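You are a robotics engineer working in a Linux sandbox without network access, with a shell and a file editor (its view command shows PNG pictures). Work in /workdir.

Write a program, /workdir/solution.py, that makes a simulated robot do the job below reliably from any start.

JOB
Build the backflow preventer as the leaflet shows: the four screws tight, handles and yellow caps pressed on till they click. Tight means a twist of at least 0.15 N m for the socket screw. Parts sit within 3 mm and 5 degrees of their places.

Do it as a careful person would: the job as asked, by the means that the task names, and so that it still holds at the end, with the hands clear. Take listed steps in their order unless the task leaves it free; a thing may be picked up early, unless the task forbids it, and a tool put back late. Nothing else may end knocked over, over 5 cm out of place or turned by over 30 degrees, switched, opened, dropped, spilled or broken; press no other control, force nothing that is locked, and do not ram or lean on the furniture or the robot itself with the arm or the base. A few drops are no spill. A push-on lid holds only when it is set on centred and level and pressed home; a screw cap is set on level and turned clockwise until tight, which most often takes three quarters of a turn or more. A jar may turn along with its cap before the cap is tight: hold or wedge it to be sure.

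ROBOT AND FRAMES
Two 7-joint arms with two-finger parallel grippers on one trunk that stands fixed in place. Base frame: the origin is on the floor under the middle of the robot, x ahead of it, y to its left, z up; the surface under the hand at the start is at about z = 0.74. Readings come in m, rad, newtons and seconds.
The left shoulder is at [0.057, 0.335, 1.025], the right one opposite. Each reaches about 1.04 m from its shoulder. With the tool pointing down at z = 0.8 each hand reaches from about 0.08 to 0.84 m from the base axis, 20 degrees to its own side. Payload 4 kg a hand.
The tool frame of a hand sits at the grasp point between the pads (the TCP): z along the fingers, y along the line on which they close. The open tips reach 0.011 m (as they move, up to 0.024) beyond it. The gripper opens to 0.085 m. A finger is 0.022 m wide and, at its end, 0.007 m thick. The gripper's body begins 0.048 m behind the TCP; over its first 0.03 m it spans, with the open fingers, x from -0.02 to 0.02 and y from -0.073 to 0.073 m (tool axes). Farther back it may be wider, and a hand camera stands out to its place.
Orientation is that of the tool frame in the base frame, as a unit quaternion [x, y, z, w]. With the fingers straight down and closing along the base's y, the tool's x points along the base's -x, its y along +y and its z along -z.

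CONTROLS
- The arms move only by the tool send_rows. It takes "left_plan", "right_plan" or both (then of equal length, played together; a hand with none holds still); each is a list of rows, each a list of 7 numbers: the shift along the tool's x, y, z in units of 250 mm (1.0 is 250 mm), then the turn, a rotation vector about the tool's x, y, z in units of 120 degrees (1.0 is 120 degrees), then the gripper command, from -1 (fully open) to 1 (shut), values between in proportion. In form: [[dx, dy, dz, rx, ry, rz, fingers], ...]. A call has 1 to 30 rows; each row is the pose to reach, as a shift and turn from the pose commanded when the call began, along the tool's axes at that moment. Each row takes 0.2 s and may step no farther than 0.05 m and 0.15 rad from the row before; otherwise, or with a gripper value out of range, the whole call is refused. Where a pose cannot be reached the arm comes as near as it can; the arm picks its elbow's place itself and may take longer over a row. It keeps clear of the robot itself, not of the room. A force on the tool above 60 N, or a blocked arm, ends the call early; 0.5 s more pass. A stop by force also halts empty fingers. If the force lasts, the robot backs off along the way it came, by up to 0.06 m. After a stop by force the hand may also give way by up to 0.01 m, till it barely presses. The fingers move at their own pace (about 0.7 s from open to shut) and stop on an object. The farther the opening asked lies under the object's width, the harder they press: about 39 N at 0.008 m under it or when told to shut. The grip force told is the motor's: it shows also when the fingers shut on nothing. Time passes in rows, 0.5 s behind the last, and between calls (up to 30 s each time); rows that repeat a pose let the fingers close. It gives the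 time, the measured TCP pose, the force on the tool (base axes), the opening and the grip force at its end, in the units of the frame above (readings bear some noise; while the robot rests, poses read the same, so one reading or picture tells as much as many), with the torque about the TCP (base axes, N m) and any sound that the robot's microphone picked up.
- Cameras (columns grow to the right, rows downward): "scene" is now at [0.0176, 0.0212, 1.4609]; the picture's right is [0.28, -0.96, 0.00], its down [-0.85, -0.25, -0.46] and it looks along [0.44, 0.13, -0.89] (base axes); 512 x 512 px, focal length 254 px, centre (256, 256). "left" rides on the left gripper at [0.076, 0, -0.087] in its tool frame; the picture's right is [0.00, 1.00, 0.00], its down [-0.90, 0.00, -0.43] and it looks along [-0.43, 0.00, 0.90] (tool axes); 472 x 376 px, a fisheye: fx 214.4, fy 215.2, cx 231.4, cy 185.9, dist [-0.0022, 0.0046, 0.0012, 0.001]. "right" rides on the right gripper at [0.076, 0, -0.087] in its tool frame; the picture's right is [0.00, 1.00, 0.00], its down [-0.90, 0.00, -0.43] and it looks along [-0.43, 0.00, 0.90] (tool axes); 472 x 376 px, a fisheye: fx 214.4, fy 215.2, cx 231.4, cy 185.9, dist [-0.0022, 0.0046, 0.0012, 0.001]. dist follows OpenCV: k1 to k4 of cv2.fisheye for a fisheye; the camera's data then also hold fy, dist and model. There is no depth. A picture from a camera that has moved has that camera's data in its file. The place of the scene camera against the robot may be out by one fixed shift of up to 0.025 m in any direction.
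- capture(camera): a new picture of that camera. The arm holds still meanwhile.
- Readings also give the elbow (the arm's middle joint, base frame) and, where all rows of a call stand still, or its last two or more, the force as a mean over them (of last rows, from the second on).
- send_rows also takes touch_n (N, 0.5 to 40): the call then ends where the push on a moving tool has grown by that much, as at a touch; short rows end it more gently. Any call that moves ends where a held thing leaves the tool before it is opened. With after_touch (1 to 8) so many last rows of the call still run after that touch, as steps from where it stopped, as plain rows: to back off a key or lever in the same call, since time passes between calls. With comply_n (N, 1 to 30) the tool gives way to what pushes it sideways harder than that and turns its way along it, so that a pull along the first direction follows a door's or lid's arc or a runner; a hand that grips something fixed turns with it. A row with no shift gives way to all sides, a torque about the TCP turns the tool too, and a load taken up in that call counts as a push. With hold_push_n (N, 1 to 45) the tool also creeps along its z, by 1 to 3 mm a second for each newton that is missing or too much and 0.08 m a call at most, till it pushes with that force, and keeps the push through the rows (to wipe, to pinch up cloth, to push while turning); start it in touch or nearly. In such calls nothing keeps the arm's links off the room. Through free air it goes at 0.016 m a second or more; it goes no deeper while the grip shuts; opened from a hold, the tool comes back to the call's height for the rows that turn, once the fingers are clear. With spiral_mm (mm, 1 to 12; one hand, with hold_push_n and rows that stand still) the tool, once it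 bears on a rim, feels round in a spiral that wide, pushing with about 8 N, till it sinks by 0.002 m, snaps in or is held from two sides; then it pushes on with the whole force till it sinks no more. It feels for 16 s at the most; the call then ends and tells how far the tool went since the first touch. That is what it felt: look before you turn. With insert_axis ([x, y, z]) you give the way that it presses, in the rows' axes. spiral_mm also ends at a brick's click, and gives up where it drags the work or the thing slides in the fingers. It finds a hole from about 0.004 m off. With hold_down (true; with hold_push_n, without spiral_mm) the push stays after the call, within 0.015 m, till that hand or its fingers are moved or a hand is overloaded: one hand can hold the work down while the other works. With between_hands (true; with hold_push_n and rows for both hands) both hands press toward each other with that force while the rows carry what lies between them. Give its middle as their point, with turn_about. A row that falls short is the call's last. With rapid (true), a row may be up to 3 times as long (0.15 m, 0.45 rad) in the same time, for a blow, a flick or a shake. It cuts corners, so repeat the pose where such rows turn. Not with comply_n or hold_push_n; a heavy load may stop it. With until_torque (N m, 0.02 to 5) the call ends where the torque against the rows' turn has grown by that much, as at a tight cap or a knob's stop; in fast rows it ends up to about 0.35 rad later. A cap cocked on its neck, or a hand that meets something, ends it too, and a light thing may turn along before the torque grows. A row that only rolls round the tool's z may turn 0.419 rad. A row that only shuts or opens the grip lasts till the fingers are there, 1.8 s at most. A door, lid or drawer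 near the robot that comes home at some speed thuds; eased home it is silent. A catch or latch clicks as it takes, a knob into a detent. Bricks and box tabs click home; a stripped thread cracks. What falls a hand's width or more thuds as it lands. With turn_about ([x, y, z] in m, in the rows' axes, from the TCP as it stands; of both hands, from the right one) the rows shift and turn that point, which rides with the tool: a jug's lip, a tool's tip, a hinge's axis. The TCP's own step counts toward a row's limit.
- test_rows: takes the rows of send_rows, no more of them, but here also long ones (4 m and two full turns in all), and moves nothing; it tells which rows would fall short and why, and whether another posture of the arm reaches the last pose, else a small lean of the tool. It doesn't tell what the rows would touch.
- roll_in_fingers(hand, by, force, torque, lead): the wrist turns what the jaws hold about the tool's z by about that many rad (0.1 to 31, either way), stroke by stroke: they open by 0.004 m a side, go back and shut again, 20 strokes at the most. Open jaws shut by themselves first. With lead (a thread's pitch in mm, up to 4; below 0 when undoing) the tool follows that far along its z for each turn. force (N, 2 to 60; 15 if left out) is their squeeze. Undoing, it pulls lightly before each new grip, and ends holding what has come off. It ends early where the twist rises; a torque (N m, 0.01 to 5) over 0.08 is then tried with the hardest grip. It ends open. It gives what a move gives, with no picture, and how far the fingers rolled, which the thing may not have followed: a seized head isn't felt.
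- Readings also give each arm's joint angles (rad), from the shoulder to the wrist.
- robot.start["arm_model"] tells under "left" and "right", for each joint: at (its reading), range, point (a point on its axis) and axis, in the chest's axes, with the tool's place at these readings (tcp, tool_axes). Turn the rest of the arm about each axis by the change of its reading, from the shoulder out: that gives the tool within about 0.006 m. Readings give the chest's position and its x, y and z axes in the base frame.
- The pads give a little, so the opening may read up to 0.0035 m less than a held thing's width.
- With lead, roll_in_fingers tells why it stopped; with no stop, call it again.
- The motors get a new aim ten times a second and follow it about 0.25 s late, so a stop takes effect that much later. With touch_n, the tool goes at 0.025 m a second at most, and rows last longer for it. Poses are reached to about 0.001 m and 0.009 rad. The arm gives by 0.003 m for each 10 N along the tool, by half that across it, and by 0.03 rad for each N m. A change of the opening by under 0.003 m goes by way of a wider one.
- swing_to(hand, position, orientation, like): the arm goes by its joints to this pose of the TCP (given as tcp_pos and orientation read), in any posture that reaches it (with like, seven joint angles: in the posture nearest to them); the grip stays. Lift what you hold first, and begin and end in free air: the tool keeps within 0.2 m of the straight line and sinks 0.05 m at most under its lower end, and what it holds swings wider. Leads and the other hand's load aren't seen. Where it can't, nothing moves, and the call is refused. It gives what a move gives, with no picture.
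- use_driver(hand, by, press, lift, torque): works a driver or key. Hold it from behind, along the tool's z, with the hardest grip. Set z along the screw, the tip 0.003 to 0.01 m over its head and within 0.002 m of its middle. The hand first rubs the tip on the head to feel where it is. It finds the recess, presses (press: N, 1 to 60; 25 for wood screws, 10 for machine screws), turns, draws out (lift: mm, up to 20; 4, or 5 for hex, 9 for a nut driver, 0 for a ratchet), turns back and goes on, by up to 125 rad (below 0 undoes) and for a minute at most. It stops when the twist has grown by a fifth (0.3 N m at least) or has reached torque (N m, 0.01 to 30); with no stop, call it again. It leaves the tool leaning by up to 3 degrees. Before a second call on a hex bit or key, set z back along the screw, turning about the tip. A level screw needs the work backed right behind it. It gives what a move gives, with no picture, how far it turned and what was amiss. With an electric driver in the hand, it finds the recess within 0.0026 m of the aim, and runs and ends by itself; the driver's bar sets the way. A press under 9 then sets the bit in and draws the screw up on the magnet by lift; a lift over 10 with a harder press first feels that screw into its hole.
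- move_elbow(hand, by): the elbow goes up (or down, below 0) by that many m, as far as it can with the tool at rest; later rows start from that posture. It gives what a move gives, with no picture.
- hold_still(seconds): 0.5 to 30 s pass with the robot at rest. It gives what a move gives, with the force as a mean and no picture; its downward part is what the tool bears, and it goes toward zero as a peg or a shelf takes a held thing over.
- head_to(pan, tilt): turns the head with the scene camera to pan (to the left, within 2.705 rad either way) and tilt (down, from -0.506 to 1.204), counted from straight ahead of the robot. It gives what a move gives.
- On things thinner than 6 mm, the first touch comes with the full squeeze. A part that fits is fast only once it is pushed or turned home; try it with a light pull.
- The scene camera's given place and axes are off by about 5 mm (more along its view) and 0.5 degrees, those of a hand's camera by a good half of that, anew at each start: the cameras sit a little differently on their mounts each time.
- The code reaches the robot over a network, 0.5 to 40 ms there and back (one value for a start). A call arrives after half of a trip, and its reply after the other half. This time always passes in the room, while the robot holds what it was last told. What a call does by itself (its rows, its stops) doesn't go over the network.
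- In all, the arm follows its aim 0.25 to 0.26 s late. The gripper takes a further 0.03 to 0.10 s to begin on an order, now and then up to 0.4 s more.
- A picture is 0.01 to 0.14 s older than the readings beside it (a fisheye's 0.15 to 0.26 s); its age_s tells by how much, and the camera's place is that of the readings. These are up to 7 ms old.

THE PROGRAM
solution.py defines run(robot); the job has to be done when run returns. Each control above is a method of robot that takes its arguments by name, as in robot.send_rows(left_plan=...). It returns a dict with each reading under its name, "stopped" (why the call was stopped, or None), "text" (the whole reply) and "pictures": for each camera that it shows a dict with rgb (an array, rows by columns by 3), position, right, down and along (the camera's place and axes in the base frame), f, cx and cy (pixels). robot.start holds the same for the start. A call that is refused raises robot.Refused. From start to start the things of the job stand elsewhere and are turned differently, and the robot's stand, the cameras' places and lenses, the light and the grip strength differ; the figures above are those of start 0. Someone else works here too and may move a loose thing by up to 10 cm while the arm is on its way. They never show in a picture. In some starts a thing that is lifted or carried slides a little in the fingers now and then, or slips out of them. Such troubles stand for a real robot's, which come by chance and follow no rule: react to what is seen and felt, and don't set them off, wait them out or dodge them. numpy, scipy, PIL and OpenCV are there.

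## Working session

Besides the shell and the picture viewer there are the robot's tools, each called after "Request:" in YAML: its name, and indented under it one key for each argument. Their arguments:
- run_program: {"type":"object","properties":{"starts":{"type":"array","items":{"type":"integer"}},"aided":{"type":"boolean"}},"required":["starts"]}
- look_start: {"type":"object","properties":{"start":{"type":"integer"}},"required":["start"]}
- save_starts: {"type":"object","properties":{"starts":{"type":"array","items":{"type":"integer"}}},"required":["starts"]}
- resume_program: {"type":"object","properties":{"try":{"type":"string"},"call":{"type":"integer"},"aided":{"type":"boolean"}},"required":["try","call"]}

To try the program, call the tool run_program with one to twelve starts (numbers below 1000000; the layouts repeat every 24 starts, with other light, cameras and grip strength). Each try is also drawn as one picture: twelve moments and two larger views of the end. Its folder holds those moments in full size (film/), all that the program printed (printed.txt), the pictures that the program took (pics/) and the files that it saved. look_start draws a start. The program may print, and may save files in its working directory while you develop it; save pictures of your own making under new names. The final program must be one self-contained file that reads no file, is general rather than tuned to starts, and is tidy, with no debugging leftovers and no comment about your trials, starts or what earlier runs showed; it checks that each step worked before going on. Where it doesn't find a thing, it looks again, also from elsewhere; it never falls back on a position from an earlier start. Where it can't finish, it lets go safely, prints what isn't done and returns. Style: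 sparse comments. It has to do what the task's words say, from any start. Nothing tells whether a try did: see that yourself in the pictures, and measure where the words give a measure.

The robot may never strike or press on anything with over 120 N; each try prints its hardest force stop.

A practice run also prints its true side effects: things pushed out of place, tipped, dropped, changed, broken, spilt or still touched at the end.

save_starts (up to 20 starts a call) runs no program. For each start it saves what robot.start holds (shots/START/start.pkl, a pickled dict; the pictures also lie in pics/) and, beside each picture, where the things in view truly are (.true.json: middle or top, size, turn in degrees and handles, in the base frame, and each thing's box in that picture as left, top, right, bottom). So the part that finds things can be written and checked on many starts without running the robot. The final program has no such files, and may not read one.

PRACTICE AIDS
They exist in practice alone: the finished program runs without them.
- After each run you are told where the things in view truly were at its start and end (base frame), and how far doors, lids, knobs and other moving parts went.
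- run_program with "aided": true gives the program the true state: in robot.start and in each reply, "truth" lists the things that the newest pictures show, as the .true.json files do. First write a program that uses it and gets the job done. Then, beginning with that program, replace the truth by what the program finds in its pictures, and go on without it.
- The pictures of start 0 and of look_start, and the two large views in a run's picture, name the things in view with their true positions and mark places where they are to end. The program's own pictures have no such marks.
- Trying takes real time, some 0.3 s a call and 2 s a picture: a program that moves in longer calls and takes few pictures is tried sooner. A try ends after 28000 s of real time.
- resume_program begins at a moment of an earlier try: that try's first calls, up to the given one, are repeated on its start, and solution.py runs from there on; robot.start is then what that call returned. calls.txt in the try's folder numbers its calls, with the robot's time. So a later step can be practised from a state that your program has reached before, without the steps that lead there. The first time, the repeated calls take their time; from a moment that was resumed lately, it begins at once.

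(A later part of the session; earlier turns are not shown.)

```bash
cd /workdir && cat src/a_geometry.py src/b_models.py src/d_arm.py
```

```text
"""Builds the backflow preventer. Lengths are in mm, angles in rad, forces in N."""
import math
from collections import defaultdict
from contextlib import suppress
from copy import copy
from dataclasses import dataclass, replace
from functools import cached_property, lru_cache
from itertools import product, zip_longest

import cv2
import numpy as np
from scipy import ndimage
from scipy.optimize import least_squares, linear_sum_assignment
from scipy.spatial import ConvexHull, KDTree
from scipy.spatial.transform import Rotation

PI = math.pi
UP = np.array([0.0, 0.0, 1.0])
TABLE = 740.0
FLANGE_HEIGHT = 60.0
LEAFLET_LEAN = 0.61


class Failed(Exception):
    """A step did not work."""


class Lost(Failed):
    """A part is nowhere to be seen."""


# ---------------------------------------------------------------- frames

def frame(position=(0, 0, 0), axes=np.eye(3)):
    pose = np.eye(4)
    pose[:3, :3], pose[:3, 3] = axes, position
    return pose


def spin(x=0.0, y=0.0, z=0.0):
    return frame(axes=Rotation.from_rotvec([x, y, z]).as_matrix())


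def at(x=0.0, y=0.0, z=0.0, yaw=0.0):
    c, s = math.cos(yaw), math.sin(yaw)
    return np.array([[c, -s, 0, x], [s, c, 0, y], [0, 0, 1, z], [0, 0, 0, 1.0]])


def inverse(pose):
    return frame(-pose[:3, 3] @ pose[:3, :3], pose[:3, :3].T)


def apply(pose, points):
    return np.asarray(points, float) @ pose[:3, :3].T + pose[:3, 3]


def shifted(pose, by):
    return frame(pose[:3, 3] + by, pose[:3, :3])


def turned(pose, point, turn):
    """The pose turned about a point, by a rotation vector in the base's axes."""
    return frame(point) @ spin(*turn) @ frame(-point) @ pose


def wrapped(angle):
    return (angle + PI) % (2 * PI) - PI


def heading(pose):
    return math.atan2(-pose[0, 1], pose[1, 1])


def lean(pose):
    """The angle between the pose's z and the vertical."""
    return math.acos(min(abs(pose[2, 2]), 1))


def angle_between(a, b):
    return math.acos(np.clip((np.sum(a[:3, :3] * b[:3, :3]) - 1) / 2, -1, 1))


def distance(a, b):
    return float(np.linalg.norm(a[:3, 3] - b[:3, 3]))


# ---------------------------------------------------------------- shapes

def disc(radius, low, high, x=0, y=0):
    return x, y, radius, radius, radius, low, high


def slab(half_x, half_y, low, high, x=0, y=0, corner=0):
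    return x, y, half_x, half_y, corner, low, high


def rim(x, y, half_x, half_y, corner, z, step):
    """Points and tangents along a level rectangle with rounded corners."""
    points, tangents = [], []
    for k, (sx, sy) in enumerate(((1, 1), (-1, 1), (-1, -1), (1, -1))):
        centre = np.array([x + sx * (half_x - corner), y + sy * (half_y - corner), z])
        count = math.ceil(corner * PI / 2 / step)
        for a in (k + (np.arange(count) + 0.5) / max(count, 1)) * PI / 2:
            points.append(centre + corner * np.array([math.cos(a), math.sin(a), 0]))
            tangents.append([-math.sin(a), math.cos(a), 0])
        a, length = (k + 1) * PI / 2, 2 * ((half_x, half_y)[k % 2] - corner)
        out, along = np.array([math.cos(a), math.sin(a), 0]), np.array([-math.sin(a), math.cos(a), 0])
        count = math.ceil(length / step)
        for s in (np.arange(count) + 0.5) / max(count, 1) * length:
            points.append(centre + corner * out + s * along)
            tangents.append(along)
    return np.array(points), np.array(tangents)


class Shape:
    """A union of upright prisms. Holes are circles (x, y, radius, z) on their faces."""

    def __init__(self, prisms, holes=(), step=2.0):
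        self.prisms, self.holes, self.step = np.array(prisms, float), list(holes), step
        self._widths = {}

    def signed_distance(self, points):
        x, y, half_x, half_y, corner, low, high = self.prisms.T
        dx = np.abs(points[..., :1] - x) - half_x + corner
        dy = np.abs(points[..., 1:2] - y) - half_y + corner
        side = np.hypot(np.maximum(dx, 0), np.maximum(dy, 0)) + np.minimum(np.maximum(dx, dy), 0) - corner
        end = np.maximum(low - points[..., 2:], points[..., 2:] - high)
        return (np.hypot(np.maximum(side, 0), np.maximum(end, 0)) + np.minimum(np.maximum(side, end), 0)).min(-1)

    def may_be_near(self, columns, limit):
        """A quick test of points, given as columns, against the shape's width at their height."""
        x, y, half_x, half_y, _, low, high = self.prisms.T
        base = low.min() - limit - 2
        if limit not in self._widths:
            levels = np.arange(base, high.max() + limit + 4)[:, None]
            there = (levels > low - limit - 1) & (levels < high + limit)
            self._widths[limit] = [((np.abs(middle) + half + limit) * there).max(1).astype(np.float32)
                                   for middle, half in ((x, half_x), (y, half_y))]
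        wide, deep = (widths.take((columns[2] - base).astype(int), mode="clip") for widths in self._widths[limit])
        return (np.abs(columns[0]) < wide) & (np.abs(columns[1]) < deep)

    def hides(self, points, eye):
        """Which points the shape covers as seen from eye."""
        rays = eye - points
        rays /= np.linalg.norm(rays, axis=1, keepdims=True)
        reach = 1.2 * 1.28 ** np.arange(19)
        return (self.signed_distance(points[:, None] + reach[:, None] * rays[:, None]) < -0.05).any(1)

    @cached_property
    def rims(self):
        return ([rim(*p[:5], z, self.step) for p in self.prisms for z in p[5:]]
                + [rim(x, y, r, r, r, z, self.step) for x, y, r, z in self.holes])

    @cached_property
    def hull(self):
        points = self.surface(8)
        return points[ConvexHull(points).vertices]

    def lowest(self, pose):
        return (self.hull @ pose[2, :3]).min() + pose[2, 3]

    def outline(self, eye):
        """Points and tangents of the edges that show from eye."""
        pieces = list(self.rims)
        for x, y, half_x, half_y, radius, low, high in self.prisms:
            way, feet = eye[:2] - (x, y), []
            if half_x == half_y == radius < np.linalg.norm(way):
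                angles = math.atan2(way[1], way[0]) + np.array([-1, 1]) * math.acos(radius / np.linalg.norm(way))
                feet = [(x + radius * math.cos(a), y + radius * math.sin(a), 0) for a in angles]
            elif not radius:
                feet = [(x + a * half_x, y + b * half_y, 0) for a, b in product((-1, 1), repeat=2)]
            z = np.arange(low + 1, high - 0.5, self.step)
            pieces += [(foot + z[:, None] * UP, np.tile(UP, (len(z), 1))) for foot in feet]
        points, tangents = (np.vstack(p) for p in zip(*pieces))
        seen = (self.signed_distance(points) > -0.05) & ~self.hides(points, eye)
        return points[seen], tangents[seen]

    def surface(self, step=3.0):
        rings = []
        for x, y, half_x, half_y, corner, low, high in self.prisms:
            ring = rim(x, y, half_x, half_y, corner, 0, step)[0]
            ring = np.vstack([ring, [(x + a * half_x, y + b * half_y, 0) for a in (-1, 1) for b in (-1, 1)
                                     if not corner] or ring[:1]])
            rings += [ring + z * UP for z in np.linspace(low, high, 2 + int((high - low) / step / 1.5))]
            for share in np.arange(0, 1, 2 * step / min(half_x, half_y)):
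                rings.append((ring[::2] - (x, y, 0)) * share + (x, y, high))
        points = np.vstack(rings)
        return points[self.signed_distance(points) > -0.5]


BORES = [(0, -21), (0, 21)]
SCREW_HOLES = [(-18, 58), (18, -58), (18, 58), (-18, -58)]
STEMS = [(0, -130), (0, 130)]
COCKS = [(0, -90), (0, 90), (-50, 0)]


def plate_holes(radius, z, places):
    return [(x, y, radius, z) for x, y in places]


FLANGE = Shape([slab(28, 69, -0.1, 0, corner=9)], plate_holes(15.7, 0, BORES) + plate_holes(4, 0, SCREW_HOLES), 3)
BODY = Shape([slab(28, 69, -10, 0, corner=9), slab(22, 43, -60, -10), slab(14, 185, -47, -17),
              slab(14, 7, -37, -23, x=-36), disc(6.5, -38, -12, -50, 0)]
             + [disc(8.5, -17, -4, x, y) for x, y in COCKS] + [disc(5, -4, 7, x, y) for x, y in COCKS]
             + [p for _, y in STEMS for p in (slab(18, 27, -50, -14, y=y), disc(9, -14, -4, y=y),
                                              slab(4, 4, -4, 7, y=y), slab(18, 8, -60, -14, y=y * 1.28),
                                              slab(31, 8, -60, -55, y=y * 1.28))])
SEAT = Shape([disc(15.5, 0, 19.5)], [(0, 0, 9, 19.5), (0, 0, 9, 0)])
POPPET = Shape([disc(7.6, 0, 12.4), disc(13, 12.4, 15.2), disc(7.4, 15.2, 31.8)])
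GASKET = Shape([slab(27.9, 69, 0, 3.2, corner=9.5)],
               plate_holes(16, 3.2, BORES) + plate_holes(4.8, 3.2, SCREW_HOLES), 3)
COVER = Shape([slab(28, 69, 0, 7, corner=9)] + [disc(8.7, 6, 13.3, x, y) for x, y in SCREW_HOLES]
              + [disc(19.2, 6, 31, x, y) for x, y in BORES], plate_holes(4.8, 13.3, SCREW_HOLES), 3)
SCREW = Shape([disc(4, 0, 25.3), disc(6.5, 25.3, 33)], [(0, 0, 3.3, 33)], 1.5)
HANDLE = Shape([disc(9, 0, 18.3), slab(3.4, 26.4, 2.3, 16.5)], [(0, 0, 4.6, 0)])
CAP = Shape([disc(7.3, 0, 13), disc(8, 13, 15.6)], [(0, 0, 5.3, 0)], 1.5)
KEY_IN_BLOCK = Shape([slab(45, 27, 0, 42), disc(3.3, 42, 94), disc(7, 94, 115), slab(48, 7.5, 114.5, 121.5)], step=3)
KEY_PLACE = at(z=10)
KEY_BAR, BAR_ON_KEY = Shape([disc(8, -47, 47)]), at(z=108) @ spin(y=PI / 2)
BODY_POINTS = BODY.surface()


# ---------------------------------------------------------------- arms

UPPER_ARM, FOREARM, WRIST = 420.8, 314.5, 309.6
CAMERA = np.array([76.3, 0.0, -86.6])
TCP_IN_CAMERA = np.array([0.0, 31.6, 111.0])
OPEN = 85.0
TURN_UNIT = math.radians(120)


def tool(position, yaw, tilt=0.0):
    """A hand pose with a level closing line. At yaw 0 the camera is on the robot's side; tilt lowers it."""
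    return at(*position, yaw) @ spin(y=PI - tilt)


def fingertip(gap):
    """How far the fingers reach beyond the TCP."""
    return float(np.interp(gap, (0, 15, 31, 44, 56, 70, 85), (23.9, 24.1, 23.4, 21.9, 19.6, 16, 11)))


def jaws(gap):
    tip, half = fingertip(gap), gap / 2
    prisms = [slab(20, 38, -80, -48)]
    for side in (-1, 1):
        prisms += [slab(11, 3.5, tip - 40, tip, y=side * (half + 3.5)),
                   slab(11, 6.4, tip - 40, tip - 7, y=side * (half + 6.4)),
                   slab(12.5, 11, tip - 44, tip - 39, y=side * (half + 11)),
                   slab(14, 15, tip - 48, tip - 43, y=side * (half + 15)),
                   slab(14, 17.5, tip - 56, tip - 47, y=side * (half + 17.5)),
                   slab(19.5, 9, -60, tip - 55, y=side * (half * 0.6 + 10)),
                   slab(14, 13, -100, tip - 56, y=side * (half * 0.45 + 44))]
    return prisms


@lru_cache(maxsize=None)
def hand_shape(gap):
    return Shape(jaws(gap) + [disc(40, -160, -78), disc(48, -360, -160), slab(30, 15, -135, -83, x=67),
                              slab(14, 22, -122, -83, x=-43), slab(15, 44, -170, -140, x=63)])


def hand_view(picture, pose, gap, mount):
    """The camera is placed from the tool's reading, so that both hands see in one frame."""
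    axes = np.array([picture[k] for k in ("right", "down", "along")]).T
    view = View(dict(picture, position=(pose[:3, 3] - axes @ TCP_IN_CAMERA) / 1000), mount)
    return view.without([(Shape(jaws(gap)), pose)])


def between(start, end, step=40.0, turn=None, turn_step=0.13):
    """Poses from start (left out) to end, turning about the vertical by turn, else the short way round."""
    turn = wrapped(heading(end) - heading(start)) if turn is None else turn
    rest = Rotation.from_matrix((inverse(start) @ at(yaw=-turn) @ end)[:3, :3]).as_rotvec()
    count = max(1, math.ceil(distance(start, end) / step), math.ceil(math.hypot(turn, *rest) / turn_step))
    return [frame(start[:3, 3] + s * (end - start)[:3, 3], (at(yaw=s * turn) @ start @ spin(*s * rest))[:3, :3])
            for s in np.arange(1, count + 1) / count]


@dataclass
class Load:
    part: object
    held: np.ndarray    # its pose in the hand
    width: float


class Arm:
    def __init__(self, robot, side):
        self.robot, self.side, self.sign = robot, side, 1 if side == "left" else -1
        points = robot.start["arm_model"][side]["point"]
        self.shoulder = 1000 * (np.array([*points[0][:2], points[1][2]]) + robot.start["chest position"])
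        self.mount = np.zeros(6)
        self.command, self.load, self.heard = -1.0, None, ""
        self.read(robot.start)

    def read(self, reply):
        self.reply = reply  #D
        self.stopped = reply["stopped"]
        self.heard += str(reply.get("heard", ""))
        self.pose = frame(1000 * np.array(reply[self.side + "_tcp_pos"]),
                          Rotation.from_quat(reply[self.side + "_orientation"]).as_matrix())
        self.gap = 1000 * reply[self.side + "_finger_gap"]
        self.elbow = 1000 * np.array(reply[self.side + "_elbow"])
        self.force = np.array(reply.get(self.side + "_mean force", reply[self.side + "_ft_force"]))
        self.torque = np.array(reply[self.side + "_ft_torque"])

    def call(self, control, **arguments):
        try:
            self.read(control(**arguments))
        except self.robot.Refused as refusal:
            raise Failed(f"the robot refused a move: {refusal}") from None
        if self.load and (self.gap < self.load.width - 4.5 or "left the tool" in (self.stopped or "")):
            load, self.load = self.load, None
            self.fingers(load.width + 7)
            raise Failed(f"the {load.part.kind.name} slipped out of the fingers")

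    def look(self):
        picture = self.robot.capture(camera=self.side)["pictures"][self.side]
        return hand_view(picture, self.pose, self.gap, self.mount)

    def contact(self):
        """Points just outside the hand where it bears on something, as the force and torque tell."""
        force = np.linalg.norm(self.force)
        steps = np.arange(-300, 100, 2)[:, None] * self.force / force
        line = self.pose[:3, 3] + 1000 * np.cross(self.force, self.torque) / force ** 2 + steps
        gaps = hand_shape(round(self.gap)).signed_distance(apply(inverse(self.pose), line))
        first = np.argmax(gaps <= max(gaps.min(), 0) + 0.5)
        return line[max(first - 4, 0):first + 1]

    def ring(self, pose):
        """The wrist as seen from the shoulder, and the level distances at which it may be."""
        wrist = pose[:3, 3] - WRIST * pose[:3, 2] - self.shoulder
        return wrist, max(255, 135 + 0.75 * wrist[2]), math.sqrt(max(724 ** 2 - wrist[2] ** 2, 0))

    def spare_reach(self, pose):
        wrist, near, far = self.ring(pose)
        return min(math.hypot(*wrist[:2]) - near, far - math.hypot(*wrist[:2]))

    def pulled_in(self, pose):
        wrist, near, far = self.ring(pose)
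        level = math.hypot(*wrist[:2])
        return shifted(pose, wrist * (1, 1, 0) * (np.clip(level, near + 0.1, far - 0.1) / level - 1))

    def top_elbow(self, pose):
        wrist = self.ring(pose)[0]
        span = np.linalg.norm(wrist)
        along = (UPPER_ARM ** 2 - FOREARM ** 2 + span ** 2) / (2 * span)
        up = UP - wrist * wrist[2] / span ** 2
        return wrist * along / span + up / np.linalg.norm(up) * math.sqrt(max(UPPER_ARM ** 2 - along ** 2, 0))

    def spare_turn(self, pose):
        """How far the wrist's joints are from their stops when the elbow is up."""
        forearm = (self.ring(pose)[0] - self.top_elbow(pose)) @ pose[:3, :3] / FOREARM
        bend = math.acos(np.clip(forearm[2], -1, 1))
        return min(abs(math.atan2(forearm[1], -forearm[0])), 3 * (2.04 - bend), 2 * bend)

    def rows(self, poses):
        steps = [inverse(self.pose) @ pose for pose in poses]
        return [[*(step[:3, 3] / 250), *(Rotation.from_matrix(step[:3, :3]).as_rotvec() / TURN_UNIT)]
                for step in steps]

    def send(self, rows, **options):
        plan = [[*map(float, row), self.command][:7] for row in rows]
        self.call(self.robot.send_rows, **{self.side + "_plan": plan}, **options)

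    def follow(self, poses, settle=2, **options):
        """Goes through the poses; any stop that was not asked for is a failure."""
        poses = [p for a, b in zip([self.pose] + poses, poses) for p in between(a, b, 46, turn_step=0.14)]
        setbacks = 0
        while poses:
            some, poses = between(self.pose, poses[0], 48, turn_step=0.145) + poses[1:20], poses[20:]
            self.send(self.rows(some + some[-1:] * (0 if poses else settle)), **options)
            if "left the tool" in (self.stopped or ""):
                poses = some[min(range(len(some)), key=lambda k: distance(some[k], self.pose)):] + poses
            elif self.stopped and options:
                return
            elif self.stopped:
                raise Failed(f"the {self.side} arm was stopped: {self.stopped}")
            elif distance(self.pose, some[-1]) > 12 or angle_between(self.pose, some[-1]) > 0.06:
                poses.insert(0, some[-1])
            else:
                continue
            setbacks += 1
            if setbacks > 2 or np.linalg.norm(self.force) > 8:
                raise Failed(f"the {self.side} arm fell short")

    def move(self, pose, step=40.0, **options):
        self.follow(between(self.pose, pose, step), **options)

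    def align(self, pose, point=(0, 0, 0), tolerance=0.35):
        """Brings a point that rides with the tool exactly to where pose puts it."""
        for attempt in range(7):
            if np.linalg.norm(self.force) > 8:
                raise Failed(f"something is in the {self.side} hand's way")
            error = apply(pose, point) - apply(self.pose, point)
            if math.hypot(*error[:2]) < tolerance + 0.03 * attempt and abs(error[2]) < 0.8 \
                    and angle_between(self.pose, pose) < 0.012:
                return
            aim = pose if angle_between(self.pose, pose) > 0.006 else self.pose
            self.move(shifted(aim, apply(self.pose, point) - apply(aim, point) + error * (0.7 if attempt else 1)),
                      settle=0)

    def across(self, goal, step=40.0):
        """The direct way to goal within reach, turning the way round that suits the wrist."""
        short = wrapped(heading(goal) - heading(self.pose))
        ways = [[self.pulled_in(pose) for pose in between(self.pose, goal, step, turn)]
                for turn in (short, short - math.copysign(2 * PI, short))]
        return max(ways, key=lambda way: min(0.45, *map(self.spare_turn, way)))

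    def glide(self, goal):
        self.follow(self.across(self.pulled_in(goal)))
        self.raise_elbow()

    def level(self, height, step=12.0, settle=0):
        """Up or down to this height, as straight as the reach allows."""
        goal = shifted(self.pose, (height - self.pose[2, 3]) * UP)
        self.follow([self.pulled_in(pose) for pose in between(self.pose, goal, step)], settle)

    def aim_fingers(self, gap):
        self.command = float(np.clip(1 - 2 * gap / OPEN, -1, 1))

    def fingers(self, gap):
        self.aim_fingers(gap)
        self.send([[0] * 6])

    def roll(self, angle, **options):
        count = math.ceil(abs(angle) / 0.4)
        self.send([[0, 0, 0, 0, 0, s * angle / TURN_UNIT] for s in np.arange(1, count + 1) / count], **options)

    def ratchet(self, count, stroke, lead):
        """Shuts the fingers, rolls clockwise, opens them as they were and rolls back, count times."""
        rows, shares = [], np.linspace(0, 1, 5)
        for k in range(count):
            rows += [[0, 0, (k + s) * lead / 250, 0, 0, s * stroke / TURN_UNIT, 1] for s in shares]
            rows += [[0, 0, (k + 1) * lead / 250, 0, 0, s * stroke / TURN_UNIT] for s in shares[::-1]]
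        self.send(rows)

    def relax(self):
        """Gives way until the tool bears next to nothing."""
        for _ in range(3):
            self.call(self.robot.hold_still, seconds=0.5)
            if np.linalg.norm(self.force) < 2.5:
                return
            self.send(self.rows([shifted(self.pose, self.force * (0.15, 0.15, 0.3))]))

    def swing(self, pose, joints):
        self.call(self.robot.swing_to, hand=self.side, position=(pose[:3, 3] / 1000).tolist(), like=joints,
                  orientation=Rotation.from_matrix(pose[:3, :3]).as_quat().tolist())

    def raise_elbow(self):
        missing = self.shoulder[2] + self.top_elbow(self.pose)[2] - self.elbow[2]
        if missing > 12:
            self.call(self.robot.move_elbow, hand=self.side, by=float(missing - 2) / 1000)

    def azimuth(self, point):
        return math.atan2(point[1] - self.shoulder[1], point[0] - self.shoulder[0])

    def rest_pose(self):
        return tool((400, 580 * self.sign, 1000), PI + 0.63 * self.sign)

    def unfold(self):
        """From any posture in free air to the rest pose, with the elbow up."""
        self.swing(self.rest_pose(), [-0.63, 0.32, 0, 1.55, 0, 1.27, 0])
```

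```bash
cd /workdir && cat src/e_finding.py
```

```text
# ---------------------------------------------------------------- finding the bench

AREA = 260, 420


def ramp(value, low, high):
    return np.clip((value - low) / (high - low), 0, 1)


def tints(image, white):
    """Log colour channels against the white of the picture."""
    logs = np.log(np.maximum(image, 0) + 12) - np.log(white + 12)
    return logs[..., 0], logs[..., 1], logs[..., 2]


def find_body(view):
    """The body's rough pose in a picture of the head camera, and how well the brass fits it."""
    grid = plane(at(600, 0, TABLE + 45), 600, 700, 4)
    image, seen = view.flatten(grid)
    red, green, blue = tints(image, view.white)
    brass = (ramp(red - blue, 0.3, 0.65) * ramp(green - blue, 0.1, 0.3) * ramp(red - green, 0, 0.1) * seen)
    best = (-1, None)
    for yaw in np.radians(np.arange(-88, 89, 2)):
        x, y, _ = np.moveaxis(np.abs(plane(at(yaw=-yaw), 200, 200, 4)), -1, 0)
        body = ((x < 16) & (y < 170)) | ((x < 28) & (y < 69))
        beside = (x > 26) & (x < 55) & (y < 190) & ~body
        score = cv2.filter2D(brass, -1, body / body.sum() - 0.7 * beside / beside.sum(),
                             borderType=cv2.BORDER_CONSTANT)
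        cell = np.unravel_index(score.argmax(), score.shape)
        if score[cell] > best[0]:
            best = score[cell], at(*grid[cell][:2], TABLE + FLANGE_HEIGHT, yaw) @ at(12, 0)
    return best


def find_flange(views, guess):
    grid = plane(guess, 110, 150, 1.5)
    fields = [(edge_field(image, 1.3) * seen, seen) for image, seen in (view.flatten(grid) for view in views)]
    field = sum(f for f, _ in fields) / np.maximum(sum(seen for _, seen in fields), 2)
    points, tangents = FLANGE.outline(1e4 * UP)
    best = (-1, None)
    for yaw in np.radians(np.arange(-10, 11, 2)):
        score = edge_match(field, apply(at(yaw=yaw), points), apply(at(yaw=yaw), tangents), 1.5)
        cell = np.unravel_index(score.argmax(), score.shape)
        if score[cell] > best[0]:
            best = score[cell], at(*grid[cell], heading(guess) + yaw)
    return best


def calibrate(views, body, mount, spread):
    """Fits a camera's mount and the body's pose to the flange together."""
    numbers = fit(views, FLANGE, lambda n: body @ at(*n[:4]), [*spread, 3, 3, 3, 0.006, 0.006, 0.006],
                  (6, 4, 3, 2, 1.5, 1.5), mount=mount)
    return body @ at(*numbers[:4])


def find_leaflet(views, body):
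    """The leaflet is the leaning plane behind the body on which the views' print coincides."""
    prints = []
    for view in views:
        grey = np.log(view.rgb.mean(2) + 12)
        detail = ndimage.gaussian_filter(grey, 2, (0, 1))
        prints.append(view.free * detail / np.sqrt(ndimage.gaussian_filter(detail ** 2, 6) + 0.0002))
    sheet = plane(spin(y=LEAFLET_LEAN - PI / 2) @ at(85, -20), 70, 190, 5)

    def foot(away, yaw):
        return body @ at(away, 0, -FLANGE_HEIGHT, yaw)

    def match(trial):
        samples = [view.sample(view.project(apply(foot(*trial), sheet)), p) for view, p in zip(views, prints)]
        return np.mean(sum(samples) ** 2 - sum(s ** 2 for s in samples))

    away, yaw = max(product(range(25, 220, 6), np.arange(-0.5, 0.51, 0.04)), key=match)
    return foot(*max(product(away + np.arange(-4, 5, 2), yaw + np.arange(-0.03, 0.031, 0.015)), key=match))


def find_clutter(views, area):
    """Points above the grey table that look coloured from all sides: blocks, tubes and tools."""
    coloured = [(np.ptp(tints(view.rgb, view.white), axis=0) > 0.38).astype(np.float32) for view in views]
    cloud = []
    for height in range(4, 140, 10):
        grid = plane(area @ at(z=height), *AREA, 4)
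        votes = seen_by = 0
        for view, mask in zip(views, coloured):
            pixels = view.project(grid)
            seen = view.sample(pixels, view.free) > 0.9
            votes, seen_by = votes + seen * (view.sample(pixels, mask) > 0.5), seen_by + seen
        cloud.append(grid[(seen_by >= 3) & (votes >= 0.8 * seen_by)])
    return np.vstack(cloud)


# ---------------------------------------------------------------- finding the parts

def redness(red, green, blue):
    return ramp(red - green, 0.1, 0.4) * ramp(blue - green, -0.45, -0.25)


def yellowness(red, green, blue):
    return ramp(np.minimum(red, green) - blue, 0.15, 0.5) * ramp(green - red, -0.4, -0.25)


def orangeness(red, green, blue):
    return ramp(red - green, 0.05, 0.25) * ramp(green - blue, 0.15, 0.35)


def blueness(red, green, blue):
    return ramp(blue - red, 0.25, 0.55)


def greenness(red, green, blue):
    return ramp(green - np.maximum(red, blue), 0.04, 0.15)


def greyness(red, green, blue):
    return ramp(np.maximum(np.abs(red - blue), np.abs(red - green)), 0.5, 0.3)


def paleness(red, green, blue):
    return greyness(red, green, blue) * ramp(green, -1.2, -0.7)


def darkness(red, green, blue):
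    return greyness(red, green, blue) * ramp(green, -0.2, -0.6)


def around(radius, z):
    return [(radius * math.cos(a), radius * math.sin(a), z) for a in np.arange(8) * PI / 4]


def plate_spots(z):
    return [(x, y, z) for x in (-22, 22) for y in (-42, 0, 42)] + [(0, y, z) for y in (-62, -48, 48, 62)]


@dataclass(eq=False)
class Grip:
    width: float
    pose: np.ndarray    # of the tool, on the upright part
    cost: float
    plain: bool


def grips(width, tip, low, high, twists=(0,), cost=0):
    """Grips with the fingertips at height tip and the pads between low and high: tilted, shifted and twisted."""
    pad = [(x, 0, -z) for x in np.arange(-10.75, 11, 0.5) for z in np.arange(0.25, 30, 0.5)]
    found = []
    for tilt in (0, -0.15, 0.15, -0.25, -0.3, 0.3, -0.45, 0.45, -0.6, 0.6, -0.75, -0.95, -1.15):
        tips = tool((0, 0, max(tip, low + 11 * abs(math.sin(tilt)))), 0, tilt)
        x, _, z = apply(tips, pad).T
        covered = x[z < high]
        for shift, twist in product((0, -5, 5, -9, 9), twists):
            offset = shift - covered.mean()
            if np.sum(np.abs(covered + offset) < 1) >= min(24, 5 * (high - low)):
                pose = at(yaw=twist) @ shifted(tips, (offset, 0, 0)) @ at(z=-fingertip(width))
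                found.append(Grip(width, pose, cost + 7 * abs(tilt) + (shift / 4) ** 2 + 3 * abs(twist),
                                  not (shift or twist or cost or tilt == -0.25 or tilt < -0.7)))
    return found


def slant_grips(shape, width, low, high, twist=0):
    """Grips from all sides on the stretch of a part from low to high, for setting it back on its feet."""
    stretch = np.arange(low + 0.25, high, 0.5)[:, None] * UP
    found = []
    for tilt, across, deep in product(np.arange(-14, 15) * PI / 16, (0, -4, 4, -7, 7), (3, 6)):
        pose = at(yaw=twist) @ tool((0, 0, (low + high) / 2), 0, tilt) @ at(across, 0, deep - fingertip(width))
        x, _, z = apply(inverse(pose), stretch).T
        contact = 0.5 * np.sum((np.abs(x) < 10) & (z < fingertip(width) - 1))
        if abs(tilt) > 0.3 and contact >= 4 \
                and hand_shape(width + 2).signed_distance(apply(inverse(pose), shape.hull)).min() > 0:
            found.append(Grip(width, pose, 6 + max(10 - contact, 0) + abs(across) / 5 + (deep < 5), False))
    return found


@dataclass(eq=False)
class Kind:
    name: str
    shape: Shape
    colour: object
    spots: list         # where its colour shows
    level: float        # height of its clearest rim
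    grips: list = ()
    places: list = ()   # on the body
    home: float = 0.0   # height of its foot there
    entry: float = 0.0  # lift at which it meets its counterpart
    hover: float = 0.0  # lift at which it is clear of the body
    rest: float = 0.0   # height of its foot on the bench
    falls: list = ()    # other ways to rest: tilt, and height of the clearest edges
    stretch: tuple = ()  # where it can be gripped then
    round: bool = True
    clicks: bool = False

    def __post_init__(self):
        self.spots, self.points = np.array(self.spots, float), self.shape.surface()
        self.plain_grips = [grip for grip in self.grips if grip.plain]
        self.middle = self.points[:, 2].max() / 2 * UP
        self.stances = [(at(z=self.rest), self.rest + self.level)]
        for tilt, level in self.falls:
            pose = spin(y=tilt) @ frame(-self.middle)
            self.stances.append((shifted(pose, -self.shape.lowest(pose) * UP), level))

    @cached_property
    def slant_grips(self):
        return slant_grips(self.shape, *self.stretch) if self.stretch else []

    def tinted(self, image, white):
        """How much each pixel has this colour. Glare pales it, and a burnt-out pixel may be yellow."""
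        channels = np.array(tints(image, white))
        boosted = channels + 2.5 * ramp(image.max(-1), 190, 235) * (channels - channels.mean(0))
        burnt = (self.colour is yellowness) * 0.6 * ramp(np.minimum(image[..., 0], image[..., 1]), 240, 252)
        return np.max([self.colour(*channels), self.colour(*boosted), burnt], 0)


KINDS = {kind.name: kind for kind in (
    Kind("seat", SEAT, paleness, around(12, 19.5), 19.5, grips(31, 11.5, 11, 19.5), BORES, -10, 10, 22,
         falls=[(PI / 2, 17)], stretch=(31, 0, 19.5)),
    Kind("poppet", POPPET, redness, around(10.5, 15.2) + around(3, 31.8), 15.2, grips(14.8, 19, 17, 31.8),
         BORES, -2, 11.5, 15, falls=[(1.16, 14), (1.9, 11), (PI, 19)], stretch=(14.8, 18, 31.8)),
    Kind("gasket", GASKET, greenness, plate_spots(3.2), 3.2,
         grips(55.8, -1.5, -6, 3.2) + grips(55.8, 0.9, 0.9, 3.2, cost=5), [(0, 0)], 0, 9.5, 34,
         rest=18, falls=[(0, 3.2)], round=False),
    Kind("cover", COVER, darkness, plate_spots(7), 7, grips(56, 2, 1.3, 7), [(0, 0)], 3, 6.5, 31, round=False),
    Kind("screw", SCREW, paleness, around(5, 33), 33, grips(13, 24.5, 21, 33), SCREW_HOLES, -1, 17.3, 21,
         falls=[(1.45, 6), (PI, 7.7)], stretch=(13, 25.3, 33)),
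    Kind("handle", HANDLE, blueness, around(5, 18) + [(0, y, 16.5) for y in (-22, -15, 15, 22)], 16.5,
         grips(18, 5, 2, 18, (0, -0.3, 0.3)) + grips(52.8, 11.5, 9, 16.5, (PI / 2,)), STEMS, -3, 10, 14,
         falls=[(PI / 2, 11), (PI, 16)], stretch=(52.8, 2.3, 16.5, PI / 2), round=False, clicks=True),
    Kind("cap", CAP, yellowness, around(5, 15.6) + around(4, 4)[::2], 15.6, grips(16, 5, 2, 15.6), COCKS, -3, 10, 14,
         falls=[(1.52, 9), (PI, 15.6)], stretch=(16, 0, 15.6), clicks=True))}
BLOCK = Kind("key in its block", KEY_IN_BLOCK, orangeness, [(x, y, 121.5) for x in (-36, -12, 12, 36) for y in (-4, 4)],
             121.5, round=False)
KEY = Kind("key", Shape([disc(3.3, 0, 84), disc(7, 84, 100), slab(48, 8, 100, 116)]), None, [], 116,
           entry=32, hover=40, round=False)


@dataclass(eq=False)
class Part:
    kind: Kind
    pose: np.ndarray
    examined: bool = False

    @property
    def middle(self):
        return apply(self.pose, self.kind.middle)

    @property
    def top(self):
        return np.array([*self.middle[:2], self.points[:, 2].max()])

    @property
    def upright(self):
        return self.pose[2, 2] > 0.97 or not self.kind.stretch

    @property
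    def points(self):
        return apply(self.pose, self.kind.points)

    @property
    def placed(self):
        return self.kind.shape, self.pose

    def overlaps(self, other):
        """Whether the middle of one lies over or under the other."""
        return any(a.kind.shape.signed_distance(apply(inverse(a.pose), b.middle + np.arange(-40, 41)[:, None] * UP)).min()
                   < 3 for a, b in ((self, other), (other, self)))

    def sits_at(self, place, slack=1.0):
        error = inverse(place) @ self.pose
        off = apply(error, self.kind.middle) - self.kind.middle
        skew = 0 if self.kind.round else abs(wrapped(2 * heading(error))) / 2
        return (math.hypot(*off[:2]) + 50 * skew < slack * (1.5 if self.kind.round else 0.9)
                and abs(off[2]) < 2 * slack and error[2, 2] > math.cos(0.07 * slack))


def sharpness(view, point):
    """How much a view counts for a thing at this point: near and steep views count most."""
    way = view.eye - point
    span = np.linalg.norm(way, axis=-1)
    return (200 / np.maximum(span, 170)) ** 2 * (way[..., 2] / span) ** 2


def likeness(views, kind, pose, others=()):
    """From 0 to 1: how well the views show this part at this pose; and how much they could tell."""
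    edges = colour = weights = 0
    for view in views:
        points, tangents = view.outline(kind.shape, pose, others)
        spots = view.project(apply(pose, kind.spots))
        if len(points) < 12:
            continue
        shown = view.inside(spots)
        weight = sharpness(view, pose[:3, 3]) * shown.mean() * len(points)
        edges += weight * view.agreement(*view.trace(pose, points, tangents)).mean()
        colour += weight * (kind.tinted(view.sample(spots), view.white) * shown).sum() / max(shown.sum(), 1)
        weights += weight
    return (max(edges, 0) / weights * ramp(colour / weights, 0.15, 0.7) if weights else 0), weights


@dataclass(eq=False)
class Sighting(Part):
    score: float = 0.0
    weight: float = 0.0     # how many edges it explains, and how sharply


def refine(views, kind, pose, reaches=(3, 2, 1.5), others=(), free=0.0):
    """Fits a part's pose to the views: on its level, or with free also in height and tilt."""
    middle = apply(pose, kind.middle)
    views = sorted(views, key=lambda view: -sharpness(view, middle) * view.shows(apply(pose, kind.level * UP)))[:5]

    def place(numbers):
        return shifted(turned(pose, middle, numbers[3:6]), numbers[:3]) @ at(yaw=numbers[6])

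    spread = [5, 5, 5 * free, 0.2 * free, 0.2 * free, 0.15 * (lean(pose) > 0.1), 0.1 * (not kind.round)]
    fitted = place(fit(views, kind.shape, place, spread, reaches, others))
    return Sighting(kind, fitted, False, *likeness(views, kind, fitted, others))


def change(view, earlier, grid):
    """From 0 to 1 on a grid: where a view differs from an earlier one."""
    (now, seen), (then, seen_then) = view.flatten(grid), earlier.flatten(grid)
    both = seen & seen_then
    ratio = ndimage.gaussian_filter(np.log((np.maximum(now, 0) + 25) / (np.maximum(then, 0) + 25)), (1, 1, 0))
    ratio -= np.median(ratio[both], 0) if both.any() else 0
    return ndimage.maximum_filter(np.where(both, ramp(np.abs(ratio).max(2), 0.1, 0.25), 1), 3)


def overlay(views, before, kind, grid):
    """The new edges and the part's colour on a level grid, averaged over the views."""
    field = colour = total = np.zeros(grid.shape[:2])
    for view, earlier in zip_longest(views, before):
        image, seen = view.flatten(grid)
        weight = ndimage.binary_erosion(seen, iterations=2) * sharpness(view, grid)
        field = field + weight * edge_field(image, 1.0) * (change(view, earlier, grid) if earlier else 1)
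        colour, total = colour + weight * kind.tinted(image, view.white), total + weight
    return field / (total + 0.05), (colour / (total + 0.01)).astype(np.float32)


def propose(views, kind, stance, level, area, half_x, half_y, count, before=(), step=1.5):
    """The likeliest poses of a part that rests in this stance on a level area and was not there before."""
    grid = plane(area @ at(z=level), half_x, half_y, step)
    field, colour = overlay(views, before, kind, grid)
    points, tangents = kind.shape.outline(apply(inverse(stance), 1e4 * UP))
    points, tangents, spots = apply(stance, points), tangents @ stance[:3, :3].T, apply(stance, kind.spots)
    lying = lean(stance) > 0.1
    near = np.abs(points[:, 2] - level) < (8 if lying else 2.5)
    spots = spots[(spots[:, 2] > level - 1) | (stance[2, 2] < 0.99)]
    yaws = np.arange(0, 2 * PI if lying else 0.01 if kind.round else PI, 3.0 / np.abs(points[:, :2]).max())
    scores = []
    for yaw in yaws:
        turn = at(yaw=yaw)
        tinted = cv2.filter2D(colour, -1, stencil(apply(turn, spots), 1, step).real.astype(np.float32))
        scores.append(edge_match(field, apply(turn, points[near]), apply(turn, tangents[near]), step)
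                      * ramp(tinted, 0.1, 0.7))
    best, turns = np.max(scores, 0), np.argmax(scores, 0)
    peaks = np.argwhere((best == ndimage.maximum_filter(best, 9)) & (best > 0.1))
    poses = [at(*grid[row, column][:2], area[2, 3], heading(area) + yaws[turns[row, column]])
             for row, column in sorted(peaks, key=lambda cell: -best[tuple(cell)])[:count]]
    return [pose @ at(yaw=turn) @ stance for pose in poses for turn in ((0, PI) if lying else (0,))]


def distinct(sightings, known=()):
    """The sightings, best first, that lie apart from the known parts and from better ones."""
    chosen = []
    for sighting in sightings:
        if not any(sighting.overlaps(other) for other in [*known, *chosen]):
            chosen.append(sighting)
    return chosen


def find_standing(views, kinds, area):
    """The parts of these kinds that stand on the bench, best first."""
    found = [refine(views, kind, pose) for kind in kinds
             for pose in propose(views, kind, *kind.stances[0], area, *AREA, 3 * len(kind.places) + 2)]
    globals()['FOUND'] = [(p.score, p) for p in found]  #D
    return sorted((part for part in found if part.score > 0.28), key=lambda part: -part.score)


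def find_lying(views, before, kind, areas, others, free, count):
    """Sightings of a part in any stance on any of the areas (pose and half sizes), less what the views before show."""
    poses = [pose for (area, *size), stance in product(areas, kind.stances)
             for pose in propose(views, kind, *stance, area, *size, count, before)]
    poses.sort(key=lambda pose: 0.5 * likeness(before, kind, pose, others)[0] - likeness(views, kind, pose, others)[0])
    found = [refine(views, kind, pose, (4, 3, 2, 1.5), others, free) for pose in poses[:14]]
    for part in found:
        part.score -= 0.8 * likeness(before, kind, part.pose, others)[0]
    return sorted((part for part in found if part.score > 0.12), key=lambda part: -part.score * part.weight ** 0.3)


def settled(pose, kind, table):
    """The pose set straight if it nearly is, else turned about its axis till its y is level, as the fingers need."""
    middle = apply(pose, kind.middle)
    if lean(pose) < 0.1 and abs(kind.shape.lowest(pose) - table) < 2.5:
        pose = turned(pose, middle, np.cross(pose[:3, 2], UP) * np.sign(pose[2, 2]))
        return shifted(pose, (table - kind.shape.lowest(pose)) * UP)
    if lean(pose) > (0.01 if kind.round else 0.8):
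        return pose @ at(yaw=wrapped(2 * math.atan2(pose[2, 1], pose[2, 0])) / 2)
    return pose


def find_slide(view, hand, load):
    """The held part's pose in the hand if the view shows that it has slid, else None."""
    shape, offset = (KEY_BAR, BAR_ON_KEY) if load.part.kind is KEY else (load.part.kind.shape, np.eye(4))
    pads = (fingertip(load.width) - 5) * UP

    def slid(x, z, turn):
        return shifted(turned(load.held, pads, (0, turn, 0)), (x, 0, z))

    def match(numbers):
        pose = hand @ slid(*numbers) @ offset
        points, tangents = view.outline(shape, pose)
        return view.agreement(*view.trace(pose, points, tangents)).mean() if len(points) > 12 else 0

    def settle(start, spread, reaches):
        return start + fit([view], shape, lambda n: hand @ slid(*start + n) @ offset, spread, reaches)

    def worth(numbers):
        return match(numbers) - 0.0015 * (numbers[0] ** 2 + numbers[1] ** 2) - 0.3 * numbers[2] ** 2

    starts = [np.array([0.82 * shift, 0.58 * shift, turn]) for shift in np.arange(-5, 5.1, 1.25)
              for turn in np.arange(-0.36, 0.37, 0.09)]
    best = max((settle(start, [0.5, 0.5, 0.05], (2, 1.5)) for start in sorted(starts, key=worth)[-4:]), key=worth)
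    still = max((np.array([0.82 * shift, 0.58 * shift, turn]) for shift in (-0.8, -0.4, 0, 0.4, 0.8)
                 for turn in (-0.04, 0, 0.04)), key=match)
    log('   in hand', load.part.kind.name, best * (1, 1, 57.3), 'match %.2f worth %.2f still %.2f' % (match(best), worth(best), match(still)))  #D
    globals()['SLIDE'] = best, worth(best), match(still), slid(*best)  #D
    return slid(*best) if worth(best) > max(match(still) + 0.08, 0.3) else None
```

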